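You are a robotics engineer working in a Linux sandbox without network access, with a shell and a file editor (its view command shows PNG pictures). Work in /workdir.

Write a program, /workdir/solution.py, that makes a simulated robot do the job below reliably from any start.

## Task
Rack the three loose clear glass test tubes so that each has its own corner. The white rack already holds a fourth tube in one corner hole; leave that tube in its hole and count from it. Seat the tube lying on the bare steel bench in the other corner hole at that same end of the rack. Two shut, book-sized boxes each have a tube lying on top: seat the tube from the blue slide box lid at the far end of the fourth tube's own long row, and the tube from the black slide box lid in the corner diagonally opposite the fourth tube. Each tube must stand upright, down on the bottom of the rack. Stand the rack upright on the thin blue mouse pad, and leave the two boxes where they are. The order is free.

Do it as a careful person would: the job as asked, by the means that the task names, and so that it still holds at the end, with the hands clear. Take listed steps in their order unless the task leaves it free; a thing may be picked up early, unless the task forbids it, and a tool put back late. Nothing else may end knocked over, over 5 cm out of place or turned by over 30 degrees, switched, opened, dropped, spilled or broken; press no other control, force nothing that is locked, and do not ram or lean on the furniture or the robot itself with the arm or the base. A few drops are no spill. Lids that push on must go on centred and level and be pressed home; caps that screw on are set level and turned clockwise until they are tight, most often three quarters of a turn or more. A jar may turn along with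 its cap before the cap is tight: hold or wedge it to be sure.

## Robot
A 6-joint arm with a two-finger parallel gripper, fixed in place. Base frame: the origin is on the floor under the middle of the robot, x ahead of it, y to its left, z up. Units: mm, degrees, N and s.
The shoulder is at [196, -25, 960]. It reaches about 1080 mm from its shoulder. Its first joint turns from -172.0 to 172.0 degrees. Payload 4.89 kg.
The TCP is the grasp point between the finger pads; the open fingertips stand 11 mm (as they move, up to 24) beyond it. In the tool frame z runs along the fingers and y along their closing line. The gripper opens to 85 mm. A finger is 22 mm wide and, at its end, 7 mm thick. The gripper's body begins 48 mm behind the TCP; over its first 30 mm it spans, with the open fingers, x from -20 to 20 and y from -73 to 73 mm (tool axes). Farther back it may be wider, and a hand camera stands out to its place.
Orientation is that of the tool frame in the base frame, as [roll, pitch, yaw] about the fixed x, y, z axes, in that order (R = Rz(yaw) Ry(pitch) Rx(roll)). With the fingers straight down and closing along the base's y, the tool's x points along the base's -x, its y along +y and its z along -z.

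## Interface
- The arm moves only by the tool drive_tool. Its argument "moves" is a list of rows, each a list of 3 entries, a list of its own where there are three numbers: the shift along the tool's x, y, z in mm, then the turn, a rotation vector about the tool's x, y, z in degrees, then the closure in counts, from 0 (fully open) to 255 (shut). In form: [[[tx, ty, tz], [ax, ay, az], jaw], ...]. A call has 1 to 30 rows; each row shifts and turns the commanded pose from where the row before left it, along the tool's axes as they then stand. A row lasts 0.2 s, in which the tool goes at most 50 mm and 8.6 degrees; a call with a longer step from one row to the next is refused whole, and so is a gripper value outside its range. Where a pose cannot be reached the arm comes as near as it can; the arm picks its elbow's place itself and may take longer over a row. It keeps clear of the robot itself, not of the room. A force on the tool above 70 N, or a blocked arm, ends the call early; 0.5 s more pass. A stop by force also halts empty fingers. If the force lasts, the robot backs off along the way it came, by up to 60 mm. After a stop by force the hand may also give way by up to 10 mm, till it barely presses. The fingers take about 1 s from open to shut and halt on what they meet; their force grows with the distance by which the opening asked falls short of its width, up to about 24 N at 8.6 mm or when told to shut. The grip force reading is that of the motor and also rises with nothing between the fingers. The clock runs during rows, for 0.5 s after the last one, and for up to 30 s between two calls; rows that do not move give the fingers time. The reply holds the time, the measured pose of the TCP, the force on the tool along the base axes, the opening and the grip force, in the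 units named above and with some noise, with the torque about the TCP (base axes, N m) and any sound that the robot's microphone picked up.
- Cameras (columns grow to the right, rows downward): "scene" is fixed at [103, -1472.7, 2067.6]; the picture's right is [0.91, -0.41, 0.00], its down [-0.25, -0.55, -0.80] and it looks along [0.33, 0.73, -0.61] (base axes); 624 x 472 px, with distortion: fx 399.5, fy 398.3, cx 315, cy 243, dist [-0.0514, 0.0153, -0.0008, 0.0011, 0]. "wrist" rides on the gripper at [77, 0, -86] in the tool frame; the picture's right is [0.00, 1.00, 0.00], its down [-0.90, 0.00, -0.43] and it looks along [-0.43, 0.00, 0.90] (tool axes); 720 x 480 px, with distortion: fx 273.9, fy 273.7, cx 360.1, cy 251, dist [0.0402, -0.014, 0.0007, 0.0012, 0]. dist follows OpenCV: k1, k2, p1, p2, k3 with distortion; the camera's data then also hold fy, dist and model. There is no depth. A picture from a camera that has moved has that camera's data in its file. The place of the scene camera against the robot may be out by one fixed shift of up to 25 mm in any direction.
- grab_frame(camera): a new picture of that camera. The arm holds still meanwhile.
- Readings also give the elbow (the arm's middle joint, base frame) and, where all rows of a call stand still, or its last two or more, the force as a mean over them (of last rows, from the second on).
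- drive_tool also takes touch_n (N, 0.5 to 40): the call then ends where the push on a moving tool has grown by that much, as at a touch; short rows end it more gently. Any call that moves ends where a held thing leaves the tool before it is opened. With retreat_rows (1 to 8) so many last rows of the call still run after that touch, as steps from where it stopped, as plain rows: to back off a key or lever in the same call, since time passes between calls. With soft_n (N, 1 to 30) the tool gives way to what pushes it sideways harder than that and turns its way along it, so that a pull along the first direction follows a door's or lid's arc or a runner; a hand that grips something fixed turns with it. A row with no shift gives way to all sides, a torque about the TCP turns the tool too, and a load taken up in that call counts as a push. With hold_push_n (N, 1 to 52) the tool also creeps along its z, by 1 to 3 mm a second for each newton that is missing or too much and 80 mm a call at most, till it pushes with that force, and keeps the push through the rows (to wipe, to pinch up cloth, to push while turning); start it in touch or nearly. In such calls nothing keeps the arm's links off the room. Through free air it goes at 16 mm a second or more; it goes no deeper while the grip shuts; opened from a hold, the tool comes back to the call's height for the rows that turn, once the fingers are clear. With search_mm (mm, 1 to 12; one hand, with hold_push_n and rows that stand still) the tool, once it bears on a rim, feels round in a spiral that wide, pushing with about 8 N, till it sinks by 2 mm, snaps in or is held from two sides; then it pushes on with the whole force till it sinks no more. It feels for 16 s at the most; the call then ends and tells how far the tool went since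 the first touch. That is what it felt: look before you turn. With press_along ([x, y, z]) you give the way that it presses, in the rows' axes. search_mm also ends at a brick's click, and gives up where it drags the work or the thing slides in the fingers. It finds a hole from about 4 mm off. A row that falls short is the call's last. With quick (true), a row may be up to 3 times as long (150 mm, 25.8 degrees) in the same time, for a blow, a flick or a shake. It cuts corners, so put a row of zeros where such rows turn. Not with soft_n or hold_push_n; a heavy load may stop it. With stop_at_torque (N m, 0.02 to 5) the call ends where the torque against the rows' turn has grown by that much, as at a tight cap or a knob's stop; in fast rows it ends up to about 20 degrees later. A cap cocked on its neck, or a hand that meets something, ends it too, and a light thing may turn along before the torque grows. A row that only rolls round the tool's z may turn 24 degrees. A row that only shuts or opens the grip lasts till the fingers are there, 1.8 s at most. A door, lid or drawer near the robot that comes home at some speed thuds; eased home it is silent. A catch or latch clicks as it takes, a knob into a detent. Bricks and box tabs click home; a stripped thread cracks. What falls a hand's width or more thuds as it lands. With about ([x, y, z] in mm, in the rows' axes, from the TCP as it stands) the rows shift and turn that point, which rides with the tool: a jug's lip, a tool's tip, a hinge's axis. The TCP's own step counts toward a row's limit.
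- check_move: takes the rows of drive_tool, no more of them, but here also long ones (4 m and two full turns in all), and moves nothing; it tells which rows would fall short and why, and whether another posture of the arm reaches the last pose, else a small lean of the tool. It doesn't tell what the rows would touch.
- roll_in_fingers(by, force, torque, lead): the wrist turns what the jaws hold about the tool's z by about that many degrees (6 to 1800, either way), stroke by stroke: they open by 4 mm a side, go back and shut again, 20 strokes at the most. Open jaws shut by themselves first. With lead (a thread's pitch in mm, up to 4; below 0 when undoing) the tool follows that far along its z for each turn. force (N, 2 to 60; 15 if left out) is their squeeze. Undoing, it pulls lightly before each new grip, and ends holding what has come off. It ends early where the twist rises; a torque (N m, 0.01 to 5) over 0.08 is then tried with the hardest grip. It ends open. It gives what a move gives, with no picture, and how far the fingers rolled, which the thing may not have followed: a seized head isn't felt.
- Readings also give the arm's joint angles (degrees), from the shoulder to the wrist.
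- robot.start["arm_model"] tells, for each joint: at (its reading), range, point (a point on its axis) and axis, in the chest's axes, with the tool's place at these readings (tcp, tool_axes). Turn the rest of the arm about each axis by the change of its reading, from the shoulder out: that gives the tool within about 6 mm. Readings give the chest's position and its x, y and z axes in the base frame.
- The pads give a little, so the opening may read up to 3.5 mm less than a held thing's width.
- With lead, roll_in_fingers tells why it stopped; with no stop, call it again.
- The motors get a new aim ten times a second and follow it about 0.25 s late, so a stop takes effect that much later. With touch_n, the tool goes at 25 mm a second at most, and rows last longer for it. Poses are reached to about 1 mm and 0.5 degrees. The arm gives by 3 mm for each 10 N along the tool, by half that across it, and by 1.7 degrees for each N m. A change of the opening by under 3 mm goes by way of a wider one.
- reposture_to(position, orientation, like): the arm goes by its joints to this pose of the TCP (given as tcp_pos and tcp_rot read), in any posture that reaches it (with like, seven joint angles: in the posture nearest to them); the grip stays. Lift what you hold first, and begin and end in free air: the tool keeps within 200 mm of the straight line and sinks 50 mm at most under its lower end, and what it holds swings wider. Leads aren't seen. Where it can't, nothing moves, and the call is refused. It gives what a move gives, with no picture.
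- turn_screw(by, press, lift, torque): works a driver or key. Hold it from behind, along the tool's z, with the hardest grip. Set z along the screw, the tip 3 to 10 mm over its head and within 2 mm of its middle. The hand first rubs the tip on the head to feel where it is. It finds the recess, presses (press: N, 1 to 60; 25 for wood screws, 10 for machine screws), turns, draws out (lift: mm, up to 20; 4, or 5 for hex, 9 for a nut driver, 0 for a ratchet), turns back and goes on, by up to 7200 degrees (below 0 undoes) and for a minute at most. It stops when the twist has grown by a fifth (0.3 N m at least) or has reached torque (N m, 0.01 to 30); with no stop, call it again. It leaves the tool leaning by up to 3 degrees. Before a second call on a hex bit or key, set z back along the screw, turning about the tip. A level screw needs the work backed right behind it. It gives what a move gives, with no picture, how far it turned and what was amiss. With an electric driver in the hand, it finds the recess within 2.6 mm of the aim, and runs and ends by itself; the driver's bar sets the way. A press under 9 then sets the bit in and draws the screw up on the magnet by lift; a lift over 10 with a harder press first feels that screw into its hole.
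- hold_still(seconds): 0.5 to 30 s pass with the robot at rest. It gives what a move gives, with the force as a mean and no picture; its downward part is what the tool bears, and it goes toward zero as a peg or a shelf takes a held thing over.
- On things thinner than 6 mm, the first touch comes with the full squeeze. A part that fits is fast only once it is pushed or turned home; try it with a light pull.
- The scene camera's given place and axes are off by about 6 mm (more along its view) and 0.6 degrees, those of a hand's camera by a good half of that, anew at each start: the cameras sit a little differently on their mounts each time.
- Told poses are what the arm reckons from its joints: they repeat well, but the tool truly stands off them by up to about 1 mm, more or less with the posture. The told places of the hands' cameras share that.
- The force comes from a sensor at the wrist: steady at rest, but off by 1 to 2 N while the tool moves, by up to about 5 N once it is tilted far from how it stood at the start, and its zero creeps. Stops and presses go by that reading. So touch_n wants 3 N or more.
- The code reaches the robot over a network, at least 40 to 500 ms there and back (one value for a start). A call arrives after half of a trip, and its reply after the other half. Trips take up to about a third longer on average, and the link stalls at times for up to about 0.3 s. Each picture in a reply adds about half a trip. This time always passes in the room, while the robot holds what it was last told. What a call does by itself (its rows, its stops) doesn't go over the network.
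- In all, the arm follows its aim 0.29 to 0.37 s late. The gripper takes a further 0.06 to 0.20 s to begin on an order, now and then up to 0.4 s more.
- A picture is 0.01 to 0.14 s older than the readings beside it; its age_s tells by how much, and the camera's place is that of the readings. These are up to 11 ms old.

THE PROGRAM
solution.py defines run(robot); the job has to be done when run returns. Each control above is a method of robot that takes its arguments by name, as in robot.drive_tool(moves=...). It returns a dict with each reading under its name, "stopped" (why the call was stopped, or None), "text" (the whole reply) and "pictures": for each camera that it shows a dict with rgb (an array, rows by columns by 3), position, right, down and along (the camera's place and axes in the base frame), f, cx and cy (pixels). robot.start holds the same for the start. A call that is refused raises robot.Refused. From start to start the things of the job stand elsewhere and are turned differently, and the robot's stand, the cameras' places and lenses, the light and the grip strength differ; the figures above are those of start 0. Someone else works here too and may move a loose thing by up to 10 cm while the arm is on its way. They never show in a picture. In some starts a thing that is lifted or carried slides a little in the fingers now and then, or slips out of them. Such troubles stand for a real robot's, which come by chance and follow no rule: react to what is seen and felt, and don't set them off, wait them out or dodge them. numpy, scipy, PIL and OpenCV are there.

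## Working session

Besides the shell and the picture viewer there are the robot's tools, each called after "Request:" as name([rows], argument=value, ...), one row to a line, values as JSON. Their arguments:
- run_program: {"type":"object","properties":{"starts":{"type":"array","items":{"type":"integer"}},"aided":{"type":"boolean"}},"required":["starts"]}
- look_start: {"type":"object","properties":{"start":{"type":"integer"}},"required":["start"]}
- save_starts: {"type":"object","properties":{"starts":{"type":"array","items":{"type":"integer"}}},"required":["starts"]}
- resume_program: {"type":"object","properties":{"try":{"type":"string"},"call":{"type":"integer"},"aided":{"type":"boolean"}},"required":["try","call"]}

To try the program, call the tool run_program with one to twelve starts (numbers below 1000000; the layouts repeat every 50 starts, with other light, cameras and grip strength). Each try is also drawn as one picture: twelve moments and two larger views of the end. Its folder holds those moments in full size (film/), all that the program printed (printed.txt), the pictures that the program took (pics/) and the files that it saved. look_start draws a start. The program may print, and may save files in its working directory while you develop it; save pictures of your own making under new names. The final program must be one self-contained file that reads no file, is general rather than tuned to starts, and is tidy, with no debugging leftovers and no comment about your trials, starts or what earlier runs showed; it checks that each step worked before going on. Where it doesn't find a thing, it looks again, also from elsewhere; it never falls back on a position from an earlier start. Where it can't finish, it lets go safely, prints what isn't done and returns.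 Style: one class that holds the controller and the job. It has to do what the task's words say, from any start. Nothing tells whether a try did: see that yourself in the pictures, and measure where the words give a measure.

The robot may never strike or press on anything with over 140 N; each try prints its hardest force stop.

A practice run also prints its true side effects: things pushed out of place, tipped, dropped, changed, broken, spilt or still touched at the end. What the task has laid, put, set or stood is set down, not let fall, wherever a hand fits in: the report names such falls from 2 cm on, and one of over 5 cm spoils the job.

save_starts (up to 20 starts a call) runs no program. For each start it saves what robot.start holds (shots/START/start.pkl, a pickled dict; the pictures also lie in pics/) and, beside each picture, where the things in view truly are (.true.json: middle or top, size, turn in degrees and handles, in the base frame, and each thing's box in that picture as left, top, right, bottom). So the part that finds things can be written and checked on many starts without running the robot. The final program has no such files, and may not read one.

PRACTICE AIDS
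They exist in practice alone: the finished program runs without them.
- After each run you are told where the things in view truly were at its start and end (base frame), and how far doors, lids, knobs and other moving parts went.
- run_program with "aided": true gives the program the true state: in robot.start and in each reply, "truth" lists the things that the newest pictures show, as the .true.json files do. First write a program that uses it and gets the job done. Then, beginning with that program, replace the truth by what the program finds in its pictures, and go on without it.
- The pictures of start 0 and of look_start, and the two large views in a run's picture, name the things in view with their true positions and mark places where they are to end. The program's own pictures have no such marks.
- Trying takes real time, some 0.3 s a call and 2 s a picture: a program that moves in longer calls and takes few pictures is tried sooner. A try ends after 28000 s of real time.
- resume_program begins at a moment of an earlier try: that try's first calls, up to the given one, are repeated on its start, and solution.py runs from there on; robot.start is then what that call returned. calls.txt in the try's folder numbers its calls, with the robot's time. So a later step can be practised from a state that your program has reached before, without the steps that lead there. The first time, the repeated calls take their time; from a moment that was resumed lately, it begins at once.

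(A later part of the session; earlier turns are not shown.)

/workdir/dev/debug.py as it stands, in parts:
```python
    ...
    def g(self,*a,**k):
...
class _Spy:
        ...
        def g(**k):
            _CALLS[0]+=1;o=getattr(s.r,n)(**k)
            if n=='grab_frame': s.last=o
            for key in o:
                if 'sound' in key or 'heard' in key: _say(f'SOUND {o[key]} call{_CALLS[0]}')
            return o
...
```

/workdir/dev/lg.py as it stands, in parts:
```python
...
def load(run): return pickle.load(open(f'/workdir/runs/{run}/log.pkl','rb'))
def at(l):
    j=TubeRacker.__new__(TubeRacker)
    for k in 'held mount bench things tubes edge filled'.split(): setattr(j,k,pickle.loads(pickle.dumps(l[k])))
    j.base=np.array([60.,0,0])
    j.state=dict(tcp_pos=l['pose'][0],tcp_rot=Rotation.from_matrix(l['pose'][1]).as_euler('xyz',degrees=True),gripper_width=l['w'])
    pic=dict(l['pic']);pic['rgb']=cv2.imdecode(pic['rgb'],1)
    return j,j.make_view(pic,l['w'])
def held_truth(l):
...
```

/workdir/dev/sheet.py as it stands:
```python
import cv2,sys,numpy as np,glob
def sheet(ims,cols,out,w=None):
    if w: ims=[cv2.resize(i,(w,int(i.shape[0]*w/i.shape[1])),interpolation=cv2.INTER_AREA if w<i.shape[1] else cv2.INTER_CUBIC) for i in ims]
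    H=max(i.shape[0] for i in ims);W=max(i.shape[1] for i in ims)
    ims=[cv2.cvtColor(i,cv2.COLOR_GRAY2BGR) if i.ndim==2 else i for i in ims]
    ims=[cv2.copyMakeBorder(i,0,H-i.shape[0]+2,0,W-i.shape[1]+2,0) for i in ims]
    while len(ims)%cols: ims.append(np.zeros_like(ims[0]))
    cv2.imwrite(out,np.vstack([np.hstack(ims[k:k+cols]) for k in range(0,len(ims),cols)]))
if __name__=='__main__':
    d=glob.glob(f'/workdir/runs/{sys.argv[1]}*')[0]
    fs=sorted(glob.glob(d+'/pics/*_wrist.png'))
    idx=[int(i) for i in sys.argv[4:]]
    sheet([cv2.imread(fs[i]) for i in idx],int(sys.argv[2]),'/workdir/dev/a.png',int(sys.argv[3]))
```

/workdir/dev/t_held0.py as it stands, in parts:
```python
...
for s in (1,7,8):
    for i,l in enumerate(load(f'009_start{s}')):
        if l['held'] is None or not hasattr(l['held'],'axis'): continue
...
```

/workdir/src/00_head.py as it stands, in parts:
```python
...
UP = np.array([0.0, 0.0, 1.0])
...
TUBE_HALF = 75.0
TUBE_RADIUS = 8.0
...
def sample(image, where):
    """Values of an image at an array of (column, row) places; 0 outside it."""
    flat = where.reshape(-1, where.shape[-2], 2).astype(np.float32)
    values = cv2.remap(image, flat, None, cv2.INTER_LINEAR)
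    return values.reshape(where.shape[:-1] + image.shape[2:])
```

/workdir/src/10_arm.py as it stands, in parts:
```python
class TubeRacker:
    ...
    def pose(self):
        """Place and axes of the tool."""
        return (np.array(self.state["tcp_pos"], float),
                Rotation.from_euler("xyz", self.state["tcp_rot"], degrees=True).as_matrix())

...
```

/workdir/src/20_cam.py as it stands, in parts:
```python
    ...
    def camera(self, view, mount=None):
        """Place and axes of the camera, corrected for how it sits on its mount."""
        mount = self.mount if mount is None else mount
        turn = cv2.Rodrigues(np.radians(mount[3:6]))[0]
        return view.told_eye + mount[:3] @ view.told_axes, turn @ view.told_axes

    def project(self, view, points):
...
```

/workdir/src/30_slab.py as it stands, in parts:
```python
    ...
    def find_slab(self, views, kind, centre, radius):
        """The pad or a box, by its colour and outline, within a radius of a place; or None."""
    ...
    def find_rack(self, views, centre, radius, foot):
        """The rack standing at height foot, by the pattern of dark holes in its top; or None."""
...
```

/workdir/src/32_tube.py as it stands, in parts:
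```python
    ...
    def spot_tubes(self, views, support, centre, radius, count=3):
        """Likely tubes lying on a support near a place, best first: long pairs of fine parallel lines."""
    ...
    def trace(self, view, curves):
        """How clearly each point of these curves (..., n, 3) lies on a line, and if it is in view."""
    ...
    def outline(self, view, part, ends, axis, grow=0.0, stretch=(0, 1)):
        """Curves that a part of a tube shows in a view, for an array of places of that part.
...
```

View /workdir/dev/a.png

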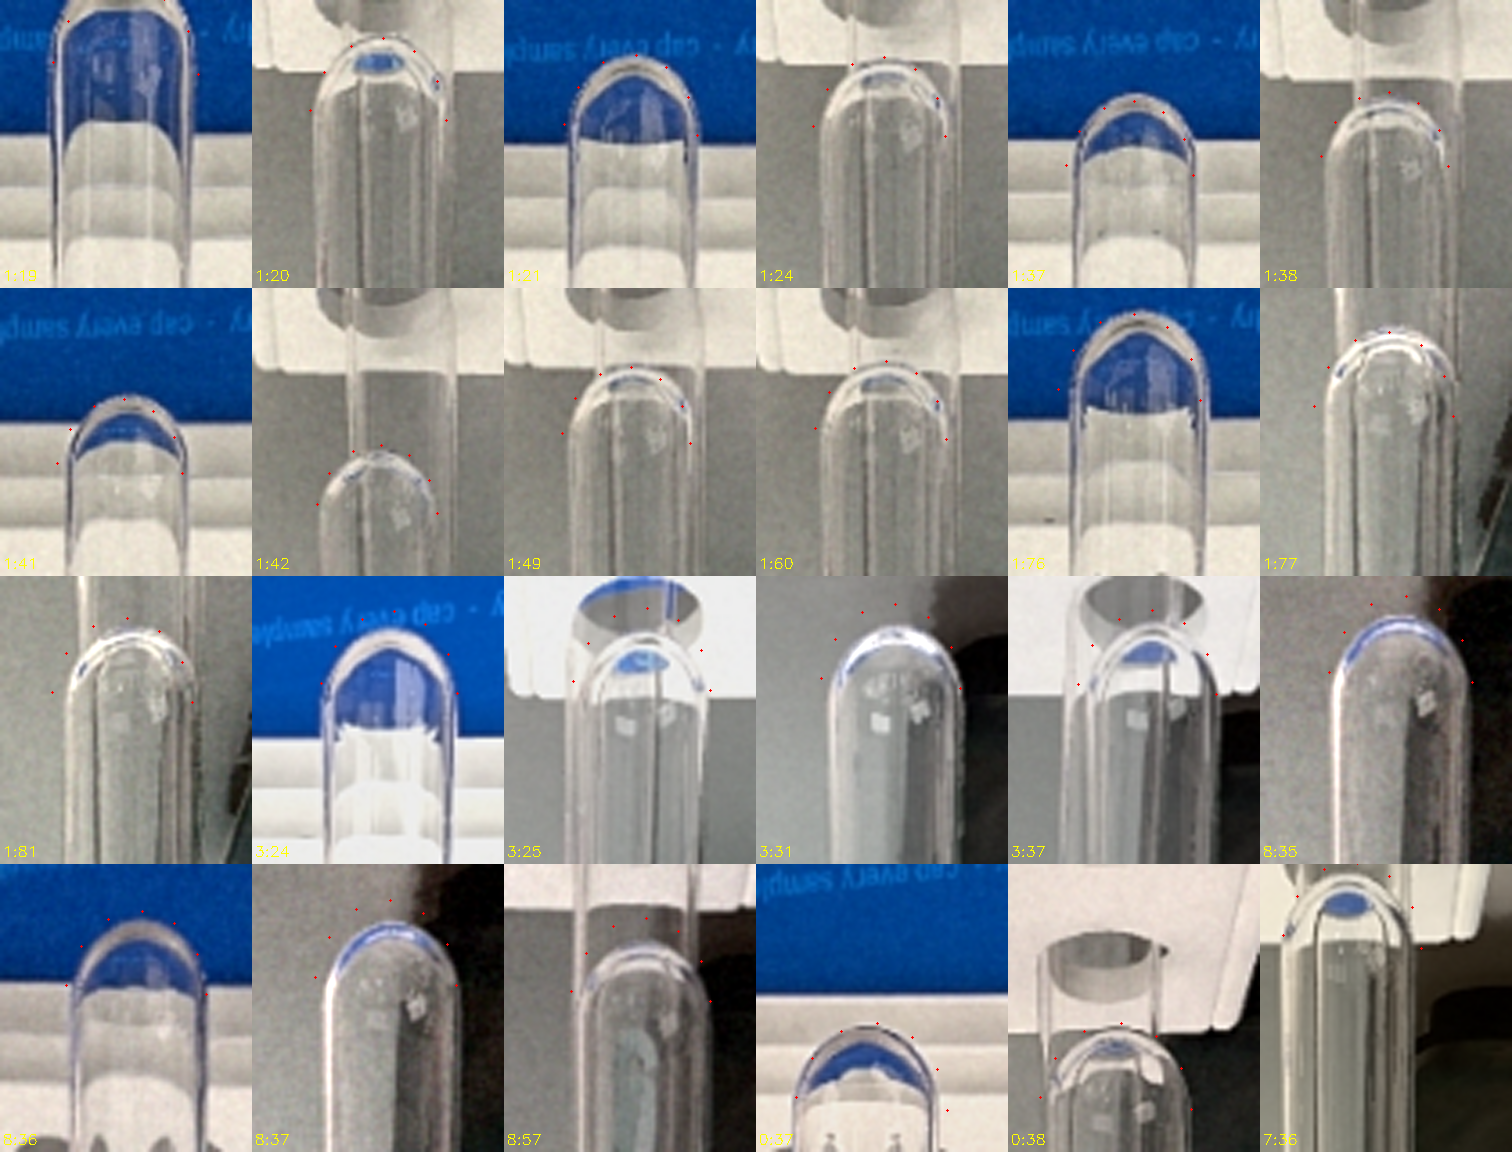

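```bash
cd /workdir/dev && cat > t_rect.py <<'E'
from lg import *
ims=[]
for s,idx in ((1,(20,24,38,42,65,77)),(3,(25,31,37)),(8,(26,35,37,44,57,82)),(0,(26,32,38)),(7,(19,36)),(4,(21,36)),(6,(21,27))):
    L=load(f'009_start{s}')
    for i in idx:
        l=L[i];j,v=at(l);p,R=l['pose'];m,a,t=held_truth(l);m=m*[1,0,1]
        c=j.project(v,j.outline(v,'mouth',(p+R@(m+75*a))[None],(R@a),0.))[0]
        x0,y0,K=int(c[:,0].mean())-25,int(c[:,1].mean())-28,5
        im=cv2.resize(v.rgb[y0:y0+56,x0:x0+50],None,fx=K,fy=K,interpolation=cv2.INTER_CUBIC)
        im=np.clip(im*240/np.percentile(im,99),0,255).astype(np.uint8).copy()
        for q in c[::4]: cv2.circle(im,tuple(np.int32((q-[x0,y0]+.5)*K)),1,(255,0,0),-1)
        cv2.putText(im,f'{s}:{i}',(2,270),0,0.5,(255,255,0))
        ims.append(im)
cv2.imwrite('a.png',np.vstack([np.hstack(ims[k:k+6]) for k in range(0,24,6)])[...,::-1])
E
python3 t_rect.py
```

```text
(no output)
```

View /workdir/dev/a.png

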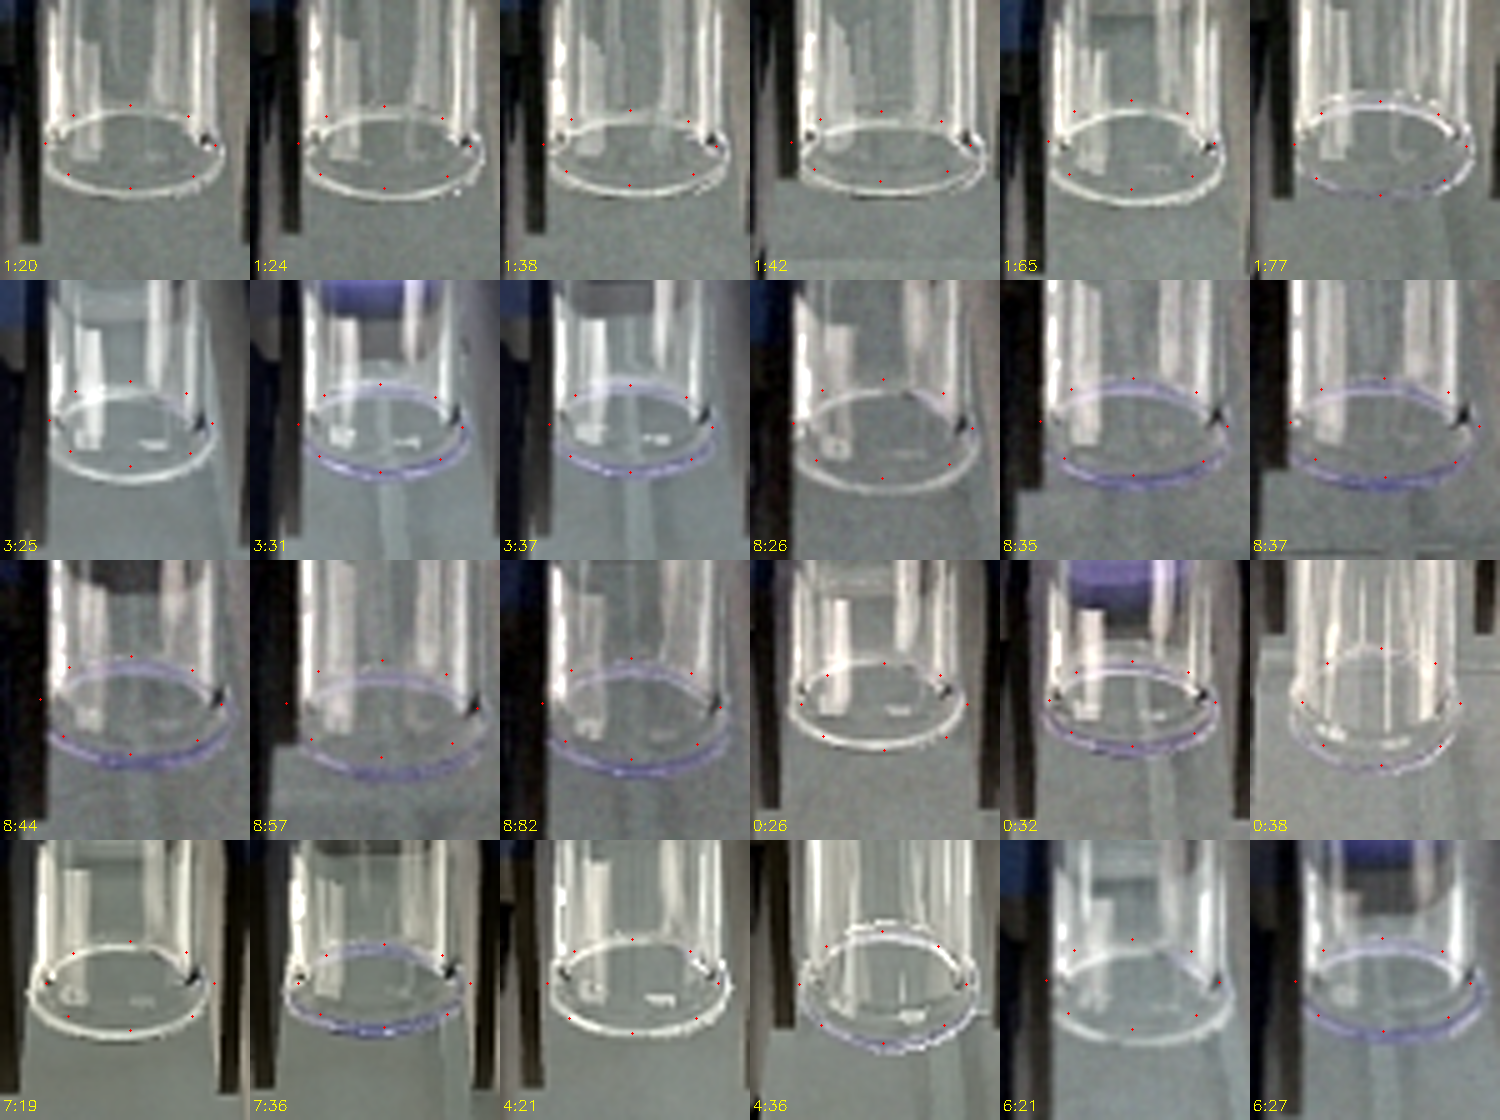

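```bash
cd /workdir && cat > src/34_held.py <<'E'

    def profile(self, view, curves, offsets):
        """Colours along lines drawn at these offsets (pixels) beside curves, averaged over thirds."""
        pixels = self.project(view, curves)
        normal = np.gradient(pixels, axis=-2)[..., ::-1] * [1, -1]
        normal *= np.sign(((pixels - pixels.mean(-2, keepdims=True)) * normal).sum((-1, -2), keepdims=True))
        normal /= np.linalg.norm(normal, axis=-1, keepdims=True)
        colours = np.array([sample(view.rgb, pixels + offset * normal) for offset in offsets])
        return colours.reshape(colours.shape[:-2] + (5, -1, 3)).mean(-2), (pixels[..., 1] > 3).all(-1)

    def fit_held(self, view):
        """Middle and axis of the held tube in the tool frame, and how clearly its two ends show there.

        Between the pads a tube can only slide along itself and swing about their edge.
        """
        place, axes = self.pose()
        eye = self.camera(view)[0]
        axis, across, pivot = axes @ self.held.axis, axes[:, 1], place + axes @ self.held.pivot

        def choices(*spans):
            return [values.reshape(-1, 1) for values in np.meshgrid(*(np.arange(*span) for span in spans))]

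        def strength(contrast):
            size = np.linalg.norm(contrast, axis=-1)
            return (size / (size + SOFT)).mean(-1)

        slide, aside, depth = choices((-14, 14, 0.15), (-1.2, 1.3, 0.4), (-6, 3.1, 3))
        mouths = place + axes @ self.held.middle + (TUBE_HALF + slide) * axis + aside * across + depth * axes[:, 2]
        rims = self.outline(view, "mouth", mouths, axis)
        clear = 0
        for arc, weight in ((rims[:, 4:14], W1), (rims[:, 20:30], 1 - W1)):
            (inner, on, outer), _ = self.profile(view, arc, (-2.2, 0, 2.2))
            clear = clear + weight * (strength(on - (inner + outer) / 2) - 0.3 * strength(outer - inner))
        mouth, mouth_score = mouths[clear.argmax()], clear.max()

        swing, aside, depth = choices((-0.4, 0.15, 0.002), (-1.6, 1.7, 0.4), (-3, 3.1, 3))
        ups = np.cos(swing) * axis + np.sin(swing) * np.cross(across, axis)
        normal = np.cross(mouth - eye, across)
        middles = pivot + (((mouth - pivot) @ normal) / (ups @ normal) - TUBE_HALF)[:, None] * ups
        feet = middles - (TUBE_HALF - TUBE_RADIUS) * ups
        feet = feet + depth * (feet - eye) / np.linalg.norm(feet - eye, axis=1, keepdims=True) - TUBE_RADIUS * ups
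        arcs = self.outline(view, "foot", feet + aside * across, -ups, GROW)
        (inner, near, far), shown = self.profile(view, arcs, (-1.3, 1.3, 4))
        clear = (strength(inner - near) - W2 * strength(far - near)) * shown
        best = clear.argmax()
        return Record(middle=axes.T @ (middles[best] - place), axis=axes.T @ ups[best],
                      scores=np.array([mouth_score, clear[best]]))
E
cat > dev/t_held.py <<'E'
import lg
from lg import *
E=[];M=[]
PIV=float(sys.argv[1]);lg.SOFT=12;lg.W1=0.5;lg.W2=1.0;lg.GROW=0.1
for s in sys.argv[2:]:
    for i,l in enumerate(load(s)):
        if l['held'] is None or not hasattr(l['held'],'axis'): continue
        m,a,t=held_truth(l)
        if t['tilt']<80: continue
        j,v=at(l);t0=time.time()
        h=j.held;h.pivot=h.middle+(PIV-h.middle[0])/h.axis[0]*h.axis
        f=j.fit_held(v);p,R=l['pose']
        n=np.array([a[2],0,-a[0]]);d=(f.middle-75*f.axis)-(m-75*a)
        row=j.project(v,p+R@(m-75*a))[1]
        dr=[j.project(v,p+R@(f.middle+k*f.axis))[1]-j.project(v,p+R@(m+k*a))[1] for k in (75,-67)]
        e=[np.degrees(np.cross(a,f.axis)[1]),d@n,d@a,(f.middle-m)@n]+dr
        M.append(dr[0])
        if row>4:E.append(e)
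        if row>4:print(s[4:],i,t['tilt'],'row %.0f'%row,'err pitch,perp,axial,mid,rows',np.array(e),np.round(f.scores*100),'%.1fs'%(time.time()-t0))
E=np.array(E);print(E.mean(0),E.std(0));print(np.array(M))
E
cd dev && python3 t_held.py 11 009_start{0,1,3,4,5,6,7,8}
```

```text
start0 38 89 row 45 err pitch,perp,axial,mid,rows [-8.9 16.1 -4.2  4.4  0.7  0.3] [49. 46.] 0.1s
start1 20 94 row 15 err pitch,perp,axial,mid,rows [ 3.1 -5.4  2.  -1.4  0.7 -2.8] [63. 44.] 0.1s
start1 22 95 row 20 err pitch,perp,axial,mid,rows [-6.7 13.5 -0.8  4.8  0.4 15.7] [60. 42.] 0.1s
start1 24 96 row 20 err pitch,perp,axial,mid,rows [  6.4 -11.    3.9  -2.7   0.3  -6.7] [59. 48.] 0.1s
start1 29 94 row 13 err pitch,perp,axial,mid,rows [ 1.3 -1.9  1.8 -0.2  2.   2. ] [66. 39.] 0.1s
start1 31 95 row 20 err pitch,perp,axial,mid,rows [-5.  10.4  0.6  3.9  2.6 15.2] [57. 42.] 0.1s
start1 33 95 row 20 err pitch,perp,axial,mid,rows [-5.4 11.9 -0.9  4.8 -0.8 13.9] [58. 47.] 0.1s
start1 38 98 row 30 err pitch,perp,axial,mid,rows [ 1.5 -2.4  1.7 -0.4  2.1  0.7] [53. 66.] 0.1s
start1 40 98 row 31 err pitch,perp,axial,mid,rows [ 1.7 -2.7  1.7 -0.6  2.   0.1] [53. 53.] 0.1s
start1 42 102 row 48 err pitch,perp,axial,mid,rows [ 1.4 -0.5  1.   1.3 -0.5  1.6] [49. 65.] 0.1s
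start1 47 93 row 9 err pitch,perp,axial,mid,rows [ 1.3 -1.9  1.6 -0.3  1.5  1.4] [65. 49.] 0.1s
start1 49 96 row 26 err pitch,perp,axial,mid,rows [  5.6 -10.4   3.2  -3.    0.8  -7.6] [59. 41.] 0.1s
start1 51 96 row 25 err pitch,perp,axial,mid,rows [ 1.4 -2.4  0.7 -0.6  0.2 -1.6] [60. 44.] 0.1s
start1 56 94 row 18 err pitch,perp,axial,mid,rows [-6.1 12.9  0.   4.9  1.5 16.8] [64. 48.] 0.1s
start1 58 95 row 18 err pitch,perp,axial,mid,rows [ 4.4 -6.5  3.4 -0.8  0.8 -0.6] [66. 47.] 0.1s
start1 60 96 row 24 err pitch,perp,axial,mid,rows [  6.9 -11.4   4.9  -2.4   1.3  -4.4] [57. 47.] 0.1s
start1 77 98 row 16 err pitch,perp,axial,mid,rows [-3.2  8.1  0.8  3.9  1.4 13.2] [46. 50.] 0.1s
start1 79 98 row 17 err pitch,perp,axial,mid,rows [ -3.7   9.5  -6.5   4.7 -13.3  -3.5] [44. 53.] 0.1s
start1 81 98 row 15 err pitch,perp,axial,mid,rows [ -5.7  13.6  -7.7   6.1 -15.3  -1.2] [46. 47.] 0.1s
start3 25 90 row 12 err pitch,perp,axial,mid,rows [-0.2  0.1  0.9 -0.2  2.2  2.5] [63. 42.] 0.1s
start3 31 90 row 11 err pitch,perp,axial,mid,rows [ 1.1 -0.7  1.8  0.8  0.7  4.1] [49. 74.] 0.1s
start3 37 90 row 13 err pitch,perp,axial,mid,rows [ 2.2 -3.3  1.2 -0.5 -0.4 -1. ] [48. 40.] 0.1s
start7 40 93 row 5 err pitch,perp,axial,mid,rows [-1.3  3.7 -0.1  2.1 -0.6  5.5] [43. 31.] 0.1s
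start8 35 96 row 10 err pitch,perp,axial,mid,rows [-11.9  28.4 -17.8  12.8 -44.   -0.7] [38. 36.] 0.1s
start8 37 97 row 15 err pitch,perp,axial,mid,rows [ -5.2  12.6  -7.7   5.9 -17.7   0.6] [37. 52.] 0.1s
start8 39 98 row 18 err pitch,perp,axial,mid,rows [-14.7  33.4 -10.6  14.1 -30.5  21.4] [37. 38.] 0.1s
start8 57 98 row 20 err pitch,perp,axial,mid,rows [ 2.6 -2.2  3.2  1.2  1.5  5.1] [38. 53.] 0.1s
[-1.4  4.1 -0.8  2.3 -3.7  3.3] [ 5.4 11.1  5.   4.1 11.   7.5]
[ -0.8   2.1   0.7   0.7   0.4   0.3   2.    2.6  -0.8   2.1   2.   -0.5   1.5   0.8   0.2   1.5   0.8   1.3   2.5   2.6   1.4 -13.3 -15.3   3.2   2.2   0.7  -0.4   0.2   1.8   1.3  -0.8  -1.2   0.9
   2.3   1.9   1.7   1.   -1.5   0.3   0.9  -0.6   0.9   2.4 -44.  -17.7 -30.5   1.9   1.6 -18.2   1.4   1.5   2.8 -15.1 -13.2   4.3   2.2   4.    2.7]
```

```bash
cd /workdir/dev && cat > moves.py <<'E'
import pickle,sys,numpy as np
for r in sys.argv[1:]:
    L=pickle.load(open(f'/workdir/runs/{r}/log.pkl','rb'));seen={}
    out=[]
    for i,l in enumerate(L):
        for t in l['truth'] or []:
            if 'centre' not in t or t['name'] in('rack top',) or 'monitor' in t['name']: continue
            c=np.array(t['centre']);k=seen.setdefault(t['name'],[])
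            if t['name']=='test tube' and c[2]>900: continue
            if not any(np.linalg.norm(c-o)<3 for o in k):
                k.append(c)
                if t['name'] in('test tube','test tube rack','mouse pad','slide box lid') or len(k)>3: out.append(f"{t['name'].split()[-1]}@{i}:{int(c[0])},{int(c[1])}")
    print(r,' '.join(out))
E
python3 moves.py 008_start2 009_start{0,1,3,4,5,6,7,8}
```

```text
008_start2 tube@0:591,-284 tube@0:852,-199 tube@0:177,-734 rack@0:424,-566 pad@0:664,-441 lid@1:799,-205 lid@2:198,-764 rack@15:650,-429
009_start0 tube@0:496,-386 tube@0:786,-259 tube@0:212,-787 rack@0:422,-629 pad@0:699,-477 lid@0:234,-799 lid@4:834,-240 rack@21:684,-464
009_start1 tube@0:514,-394 tube@0:769,-252 tube@0:217,-759 rack@0:386,-663 pad@0:643,-486 lid@0:233,-799 lid@3:834,-240 rack@15:631,-465 tube@25:380,-659 tube@43:373,-658
009_start3 tube@0:542,-377 tube@0:827,-284 tube@0:284,-783 rack@0:398,-608 pad@0:699,-477 lid@0:234,-799 lid@3:834,-240 rack@20:686,-463 cap@33:481,-1004
009_start4 tube@0:578,-299 tube@0:873,-233 tube@0:229,-771 rack@0:454,-529 pad@0:734,-441 lid@0:269,-764 lid@4:870,-205 rack@16:721,-423 tube@26:482,-557
009_start5 tube@0:582,-350 tube@0:793,-238 tube@0:213,-746 rack@0:424,-636 pad@0:664,-512 lid@0:198,-834 lid@4:799,-276 rack@17:655,-492
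009_start6 tube@0:501,-409 tube@0:791,-218 tube@0:214,-763 rack@0:383,-650 pad@0:699,-477 lid@0:234,-799 lid@4:834,-240 rack@16:687,-454
009_start7 tube@0:553,-331 tube@0:815,-288 tube@0:200,-824 rack@0:359,-619 pad@0:664,-512 lid@1:799,-276 lid@2:198,-834 rack@14:646,-491 tube@32:392,-652 tube@41:387,-650
009_start8 tube@0:603,-358 tube@0:875,-293 tube@0:346,-827 rack@0:450,-662 pad@0:770,-477 lid@0:905,-240 lid@2:304,-799 rack@21:758,-462 tube@31:445,-662 cap@49:552,-1004 tube@58:444,-653 tube@78:448,-660
```

```bash
cd /workdir && cat > src/34_held.py <<'E'

    def foot_outline(self, view, centres, axis):
        """For places of the held tube's round end (tool frame), how well its outer edge fits a view."""
        place, axes = view.pose
        pixels = self.project(view, self.outline(view, "foot", place + (centres - TUBE_RADIUS * axis) @ axes.T,
                                                 -axes @ axis, GROW))
        normal = pixels - self.project(view, place + centres @ axes.T)[:, None]
        normal /= np.linalg.norm(normal, axis=-1, keepdims=True)
        inner, near, *beyond = (sample(view.rgb, np.maximum(pixels + offset * normal, 0)).reshape(-1, 5, 4, 3).mean(2)
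                                for offset in OFFS)

        def strength(contrast):
            size = np.linalg.norm(contrast, axis=-1)
            return size / (size + SOFT)

        clutter = np.max([strength(a - b) for a, b in zip([near] + beyond, beyond)], 0)
        return (strength(inner - near) - W2 * clutter).mean(-1) * (pixels[..., 1] > 2).all(-1)
E
cat > dev/t_held.py <<'E'
import lg
from lg import *
D=[]
for s in sys.argv[1:]:
    for i,l in enumerate(load(s)):
        if l['held'] is None or not hasattr(l['held'],'axis'): continue
        m,a,t=held_truth(l)
        if t['tilt']<80: continue
        j,v=at(l);v.pose=l['pose'];p,R=l['pose']
        if j.project(v,p+R@(m-75*a))[1]>6: D.append((s[9:]+':%d'%i,j,v,m,a))
for lg.SOFT,lg.W2,lg.GROW,lg.OFFS in ((12,1,.1,(-1.3,1.3,4)),(12,1,.1,(-1.3,1.3,4,7,10)),(25,1,.1,(-1.3,1.3,4,7,10)),(25,1,-.2,(-1.3,1.3,3.5,6,8.5)),(40,1,-.2,(-1.5,1.5,4,7,10))):
    out=[]
    for n,j,v,m,a in D:
        R=v.pose[1];f=np.cross(R[:,1],UP)@R;f*=np.sign(f[2])
        x,y=[g.reshape(-1,1) for g in np.meshgrid(np.arange(-25,25,0.2),np.arange(-1.6,1.7,0.4))]
        sc=j.foot_outline(v,(m-67*a)*[1,0,1]+x*f+y*[0,1,0],a);b=sc.argmax()
        out.append('%s %.1f/%.1f(%d,%d)'%(n,x[b,0],y[b,0],100*sc[b],100*sc[abs(x[:,0]-x[b,0])>2].max()))
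    print(lg.SOFT,lg.OFFS,'  '.join(out),'\n')
E
cd dev && python3 t_held.py 009_start{0,1,3,8}
```

```text
12 (-1.3, 1.3, 4) 0:38 8.4/1.6(40,39)  1:20 -2.2/0.8(38,34)  1:22 -0.0/0.8(35,35)  1:24 0.8/0.8(44,33)  1:29 0.2/1.2(34,33)  1:31 3.2/-0.4(36,31)  1:33 11.4/-0.0(35,33)  1:38 0.6/0.4(62,27)  1:40 -0.0/0.4(49,32)  1:42 1.4/0.4(70,43)  1:47 0.2/0.8(37,31)  1:49 -1.0/0.8(35,31)  1:51 -0.2/0.8(43,33)  1:56 -5.2/1.6(34,33)  1:58 5.4/1.6(39,37)  1:60 0.2/0.8(38,32)  1:77 -1.6/0.8(62,36)  1:79 -0.0/0.8(59,29)  1:81 0.4/1.2(59,31)  3:25 1.2/0.8(43,37)  3:31 2.2/0.8(68,36)  3:37 4.0/1.6(39,36)  8:35 1.8/0.4(61,33)  8:37 2.6/0.4(63,49)  8:39 4.0/0.8(57,39)  8:57 -3.6/-0.4(64,46) 

12 (-1.3, 1.3, 4, 7, 10) 0:38 1.2/-0.0(28,23)  1:20 -1.8/0.4(15,15)  1:22 1.6/-0.4(19,18)  1:24 -7.2/-0.8(20,19)  1:29 3.8/-0.4(15,14)  1:31 3.0/-0.4(19,13)  1:33 2.2/-0.0(19,15)  1:38 -0.0/0.4(19,9)  1:40 -14.4/1.6(23,21)  1:42 1.4/0.4(49,21)  1:47 0.2/-0.4(22,6)  1:49 -0.4/0.8(22,12)  1:51 -1.0/0.8(19,12)  1:56 -5.2/1.6(24,15)  1:58 3.0/-0.8(19,15)  1:60 2.0/-0.0(21,18)  1:77 -1.8/0.8(55,12)  1:79 0.2/0.8(46,18)  1:81 0.6/1.2(51,18)  3:25 3.2/-0.0(22,10)  3:31 2.2/0.8(64,21)  3:37 0.6/-1.2(20,9)  8:35 1.8/0.4(56,21)  8:37 2.6/0.4(56,26)  8:39 4.0/0.8(54,22)  8:57 -3.6/-0.4(38,30) 

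25 (-1.3, 1.3, 4, 7, 10) 0:38 1.4/-0.0(29,23)  1:20 -1.8/0.4(15,15)  1:22 1.6/-0.4(20,19)  1:24 -0.2/0.8(23,16)  1:29 3.8/-0.4(17,13)  1:31 3.0/-0.4(21,14)  1:33 2.2/-0.0(20,13)  1:38 -0.0/0.4(21,10)  1:40 0.2/0.4(23,19)  1:42 1.4/0.4(51,21)  1:47 0.2/-0.4(22,7)  1:49 -0.4/0.8(26,13)  1:51 -1.0/0.8(23,10)  1:56 -4.8/1.6(21,17)  1:58 3.0/-0.8(19,17)  1:60 2.0/-0.0(22,20)  1:77 -1.8/0.8(55,13)  1:79 0.2/0.8(47,17)  1:81 0.8/1.2(49,16)  3:25 3.2/-0.0(25,10)  3:31 2.4/0.8(65,22)  3:37 1.6/0.4(23,11)  8:35 2.2/0.4(55,21)  8:37 2.6/0.4(57,23)  8:39 4.0/0.8(51,23)  8:57 -3.6/-0.4(38,37) 

25 (-1.3, 1.3, 3.5, 6, 8.5) 0:38 6.6/1.6(26,24)  1:20 1.0/-0.8(25,20)  1:22 -9.0/-0.4(20,19)  1:24 -0.8/0.8(28,19)  1:29 -0.4/0.8(21,20)  1:31 2.0/-0.4(23,18)  1:33 1.2/-0.0(25,16)  1:38 -0.0/0.4(24,14)  1:40 -1.0/0.4(28,21)  1:42 -0.0/0.4(51,17)  1:47 0.4/0.4(22,15)  1:49 -1.8/0.8(33,18)  1:51 -1.8/0.8(32,13)  1:56 -2.8/-1.6(25,16)  1:58 1.4/-0.8(23,14)  1:60 1.2/-0.0(27,21)  1:77 -2.8/0.8(52,14)  1:79 -0.4/0.8(42,14)  1:81 -0.0/0.8(48,22)  3:25 2.8/-0.0(28,11)  3:31 1.8/0.8(58,24)  3:37 -1.2/0.4(22,21)  8:35 1.2/0.4(50,24)  8:37 1.4/0.4(53,24)  8:39 3.4/0.4(47,24)  8:57 2.8/1.2(41,31) 

40 (-1.5, 1.5, 4, 7, 10) 0:38 -0.8/-0.0(26,25)  1:20 -0.8/1.6(15,13)  1:22 1.0/-0.4(23,20)  1:24 -1.0/0.8(22,20)  1:29 3.2/-0.4(19,13)  1:31 2.4/-0.4(20,15)  1:33 1.6/-0.0(27,13)  1:38 -0.8/0.4(20,14)  1:40 -2.4/0.4(24,19)  1:42 -0.0/0.4(46,16)  1:47 0.4/0.4(24,13)  1:49 -1.0/0.8(24,13)  1:51 -1.6/0.8(26,9)  1:56 -2.8/-1.6(25,12)  1:58 2.0/-0.8(21,13)  1:60 1.4/-0.0(25,19)  1:77 -2.6/0.8(51,15)  1:79 -0.2/0.8(41,19)  1:81 0.6/0.8(48,24)  3:25 2.8/-0.0(28,9)  3:31 1.8/0.8(60,25)  3:37 1.0/0.8(21,11)  8:35 1.2/0.4(47,24)  8:37 1.6/0.4(51,28)  8:39 3.2/0.4(43,25)  8:57 3.2/1.2(39,37) 
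```

```bash
cd /workdir/dev && cat > t_misc.py <<'E'
from lg import *
import re
for s in (0,1,3,4,5,6,7,8):
    L=load(f'009_start{s}');tr=open(f'../runs/009_start{s}/trace.txt').read()
    n=len(re.search(r'< survey \((.*)\)',tr).group(1).split(','))
    j,_=at(L[n]);j.mount=np.zeros(6);V=[at(l)[1] for l in L[:n]]
    mid=(j.things['blue'].at+j.things['black'].at)/2
    T=[t for l in L[:n] for t in l['truth'] if t['name']=='test tube rack'][0]
    t0=time.time();o=[]
    for v in V:
        r=j.find_rack([v],mid,520,850)
        o.append('-' if r is None else '%.2f(%.0f)'%(r.score,np.linalg.norm((r.at-T['centre'])[:2])))
    print(s,o,'%.1fs'%(time.time()-t0),end=' ')
    j,v=at(L[-1]);P=[t for t in L[-1]['truth'] if t['name']=='mouse pad'][0]
    p=j.find_slab([v],'pad',j.things['pad'].at,120)
    print('pad',p and (round(p.score,2),(p.at-P['centre'])[:2],(p.yaw-P['yaw']+90)%180-90),end=' ')
    lows=[int(x) for x in re.findall(r'view(\d+)',re.search(r'spot_on_bench\(\((.*?)\)\)',tr).group(1))]
    j,_=at(L[lows[-1]]);V=[at(L[i])[1] for i in lows]
    print([[round(t.score,2) for t in j.spot_tubes(V,j.things[k],j.things[k].at,100)] for k in('blue','black')])
E
python3 t_misc.py
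```

```text
0 ['0.66(8)', '0.81(5)', '-', '0.84(4)', '-'] 1.3s pad None [[0.45, 0.05, 0.04], [0.41, 0.2, 0.05]]
1 ['0.95(5)', '0.96(8)', '0.79(4)', '-'] 0.9s pad None [[0.56, 0.1, 0.07], [0.44, 0.19, 0.12]]
3 ['0.89(6)', '0.89(10)', '0.69(6)', '-'] 0.9s pad None [[0.63, 0.15, 0.09], [0.54, 0.1, 0.08]]
4 ['-', '0.90(4)', '-', '0.97(4)', '0.94(4)'] 1.3s pad None [[0.36, 0.11, 0.07], [0.39, 0.11, 0.07]]
5 ['0.81(8)', '0.97(4)', '-', '0.97(2)', '-'] 1.3s pad None [[0.42, 0.08, 0.07], [0.31, 0.14, 0.08]]
6 ['0.88(6)', '0.96(7)', '-', '0.90(6)', '-'] 1.3s pad None [[0.6, 0.15, 0.06], [0.62, 0.25, 0.08]]
7 ['0.94(2)', '-', '0.93(3)'] 0.8s pad None [[0.45, 0.11, 0.08], [0.38, 0.09, 0.09]]
8 ['0.90(3)', '-', '0.92(3)', '-', '0.94(7)'] 1.3s pad None [[0.31, 0.12, 0.07], [0.28, 0.09, 0.06]]
```

```bash
cd /workdir/dev && cat > t_misc.py <<'E'
from lg import *
ims=[]
for s in (0,3,4,8):
    L=load(f'009_start{s}');ims.append(cv2.imdecode(L[-1]['pic']['rgb'],1))
cv2.imwrite('a.png',np.vstack([np.hstack(ims[:2]),np.hstack(ims[2:])])[...,::-1])
E
python3 t_misc.py
```

```text
(no output)
```

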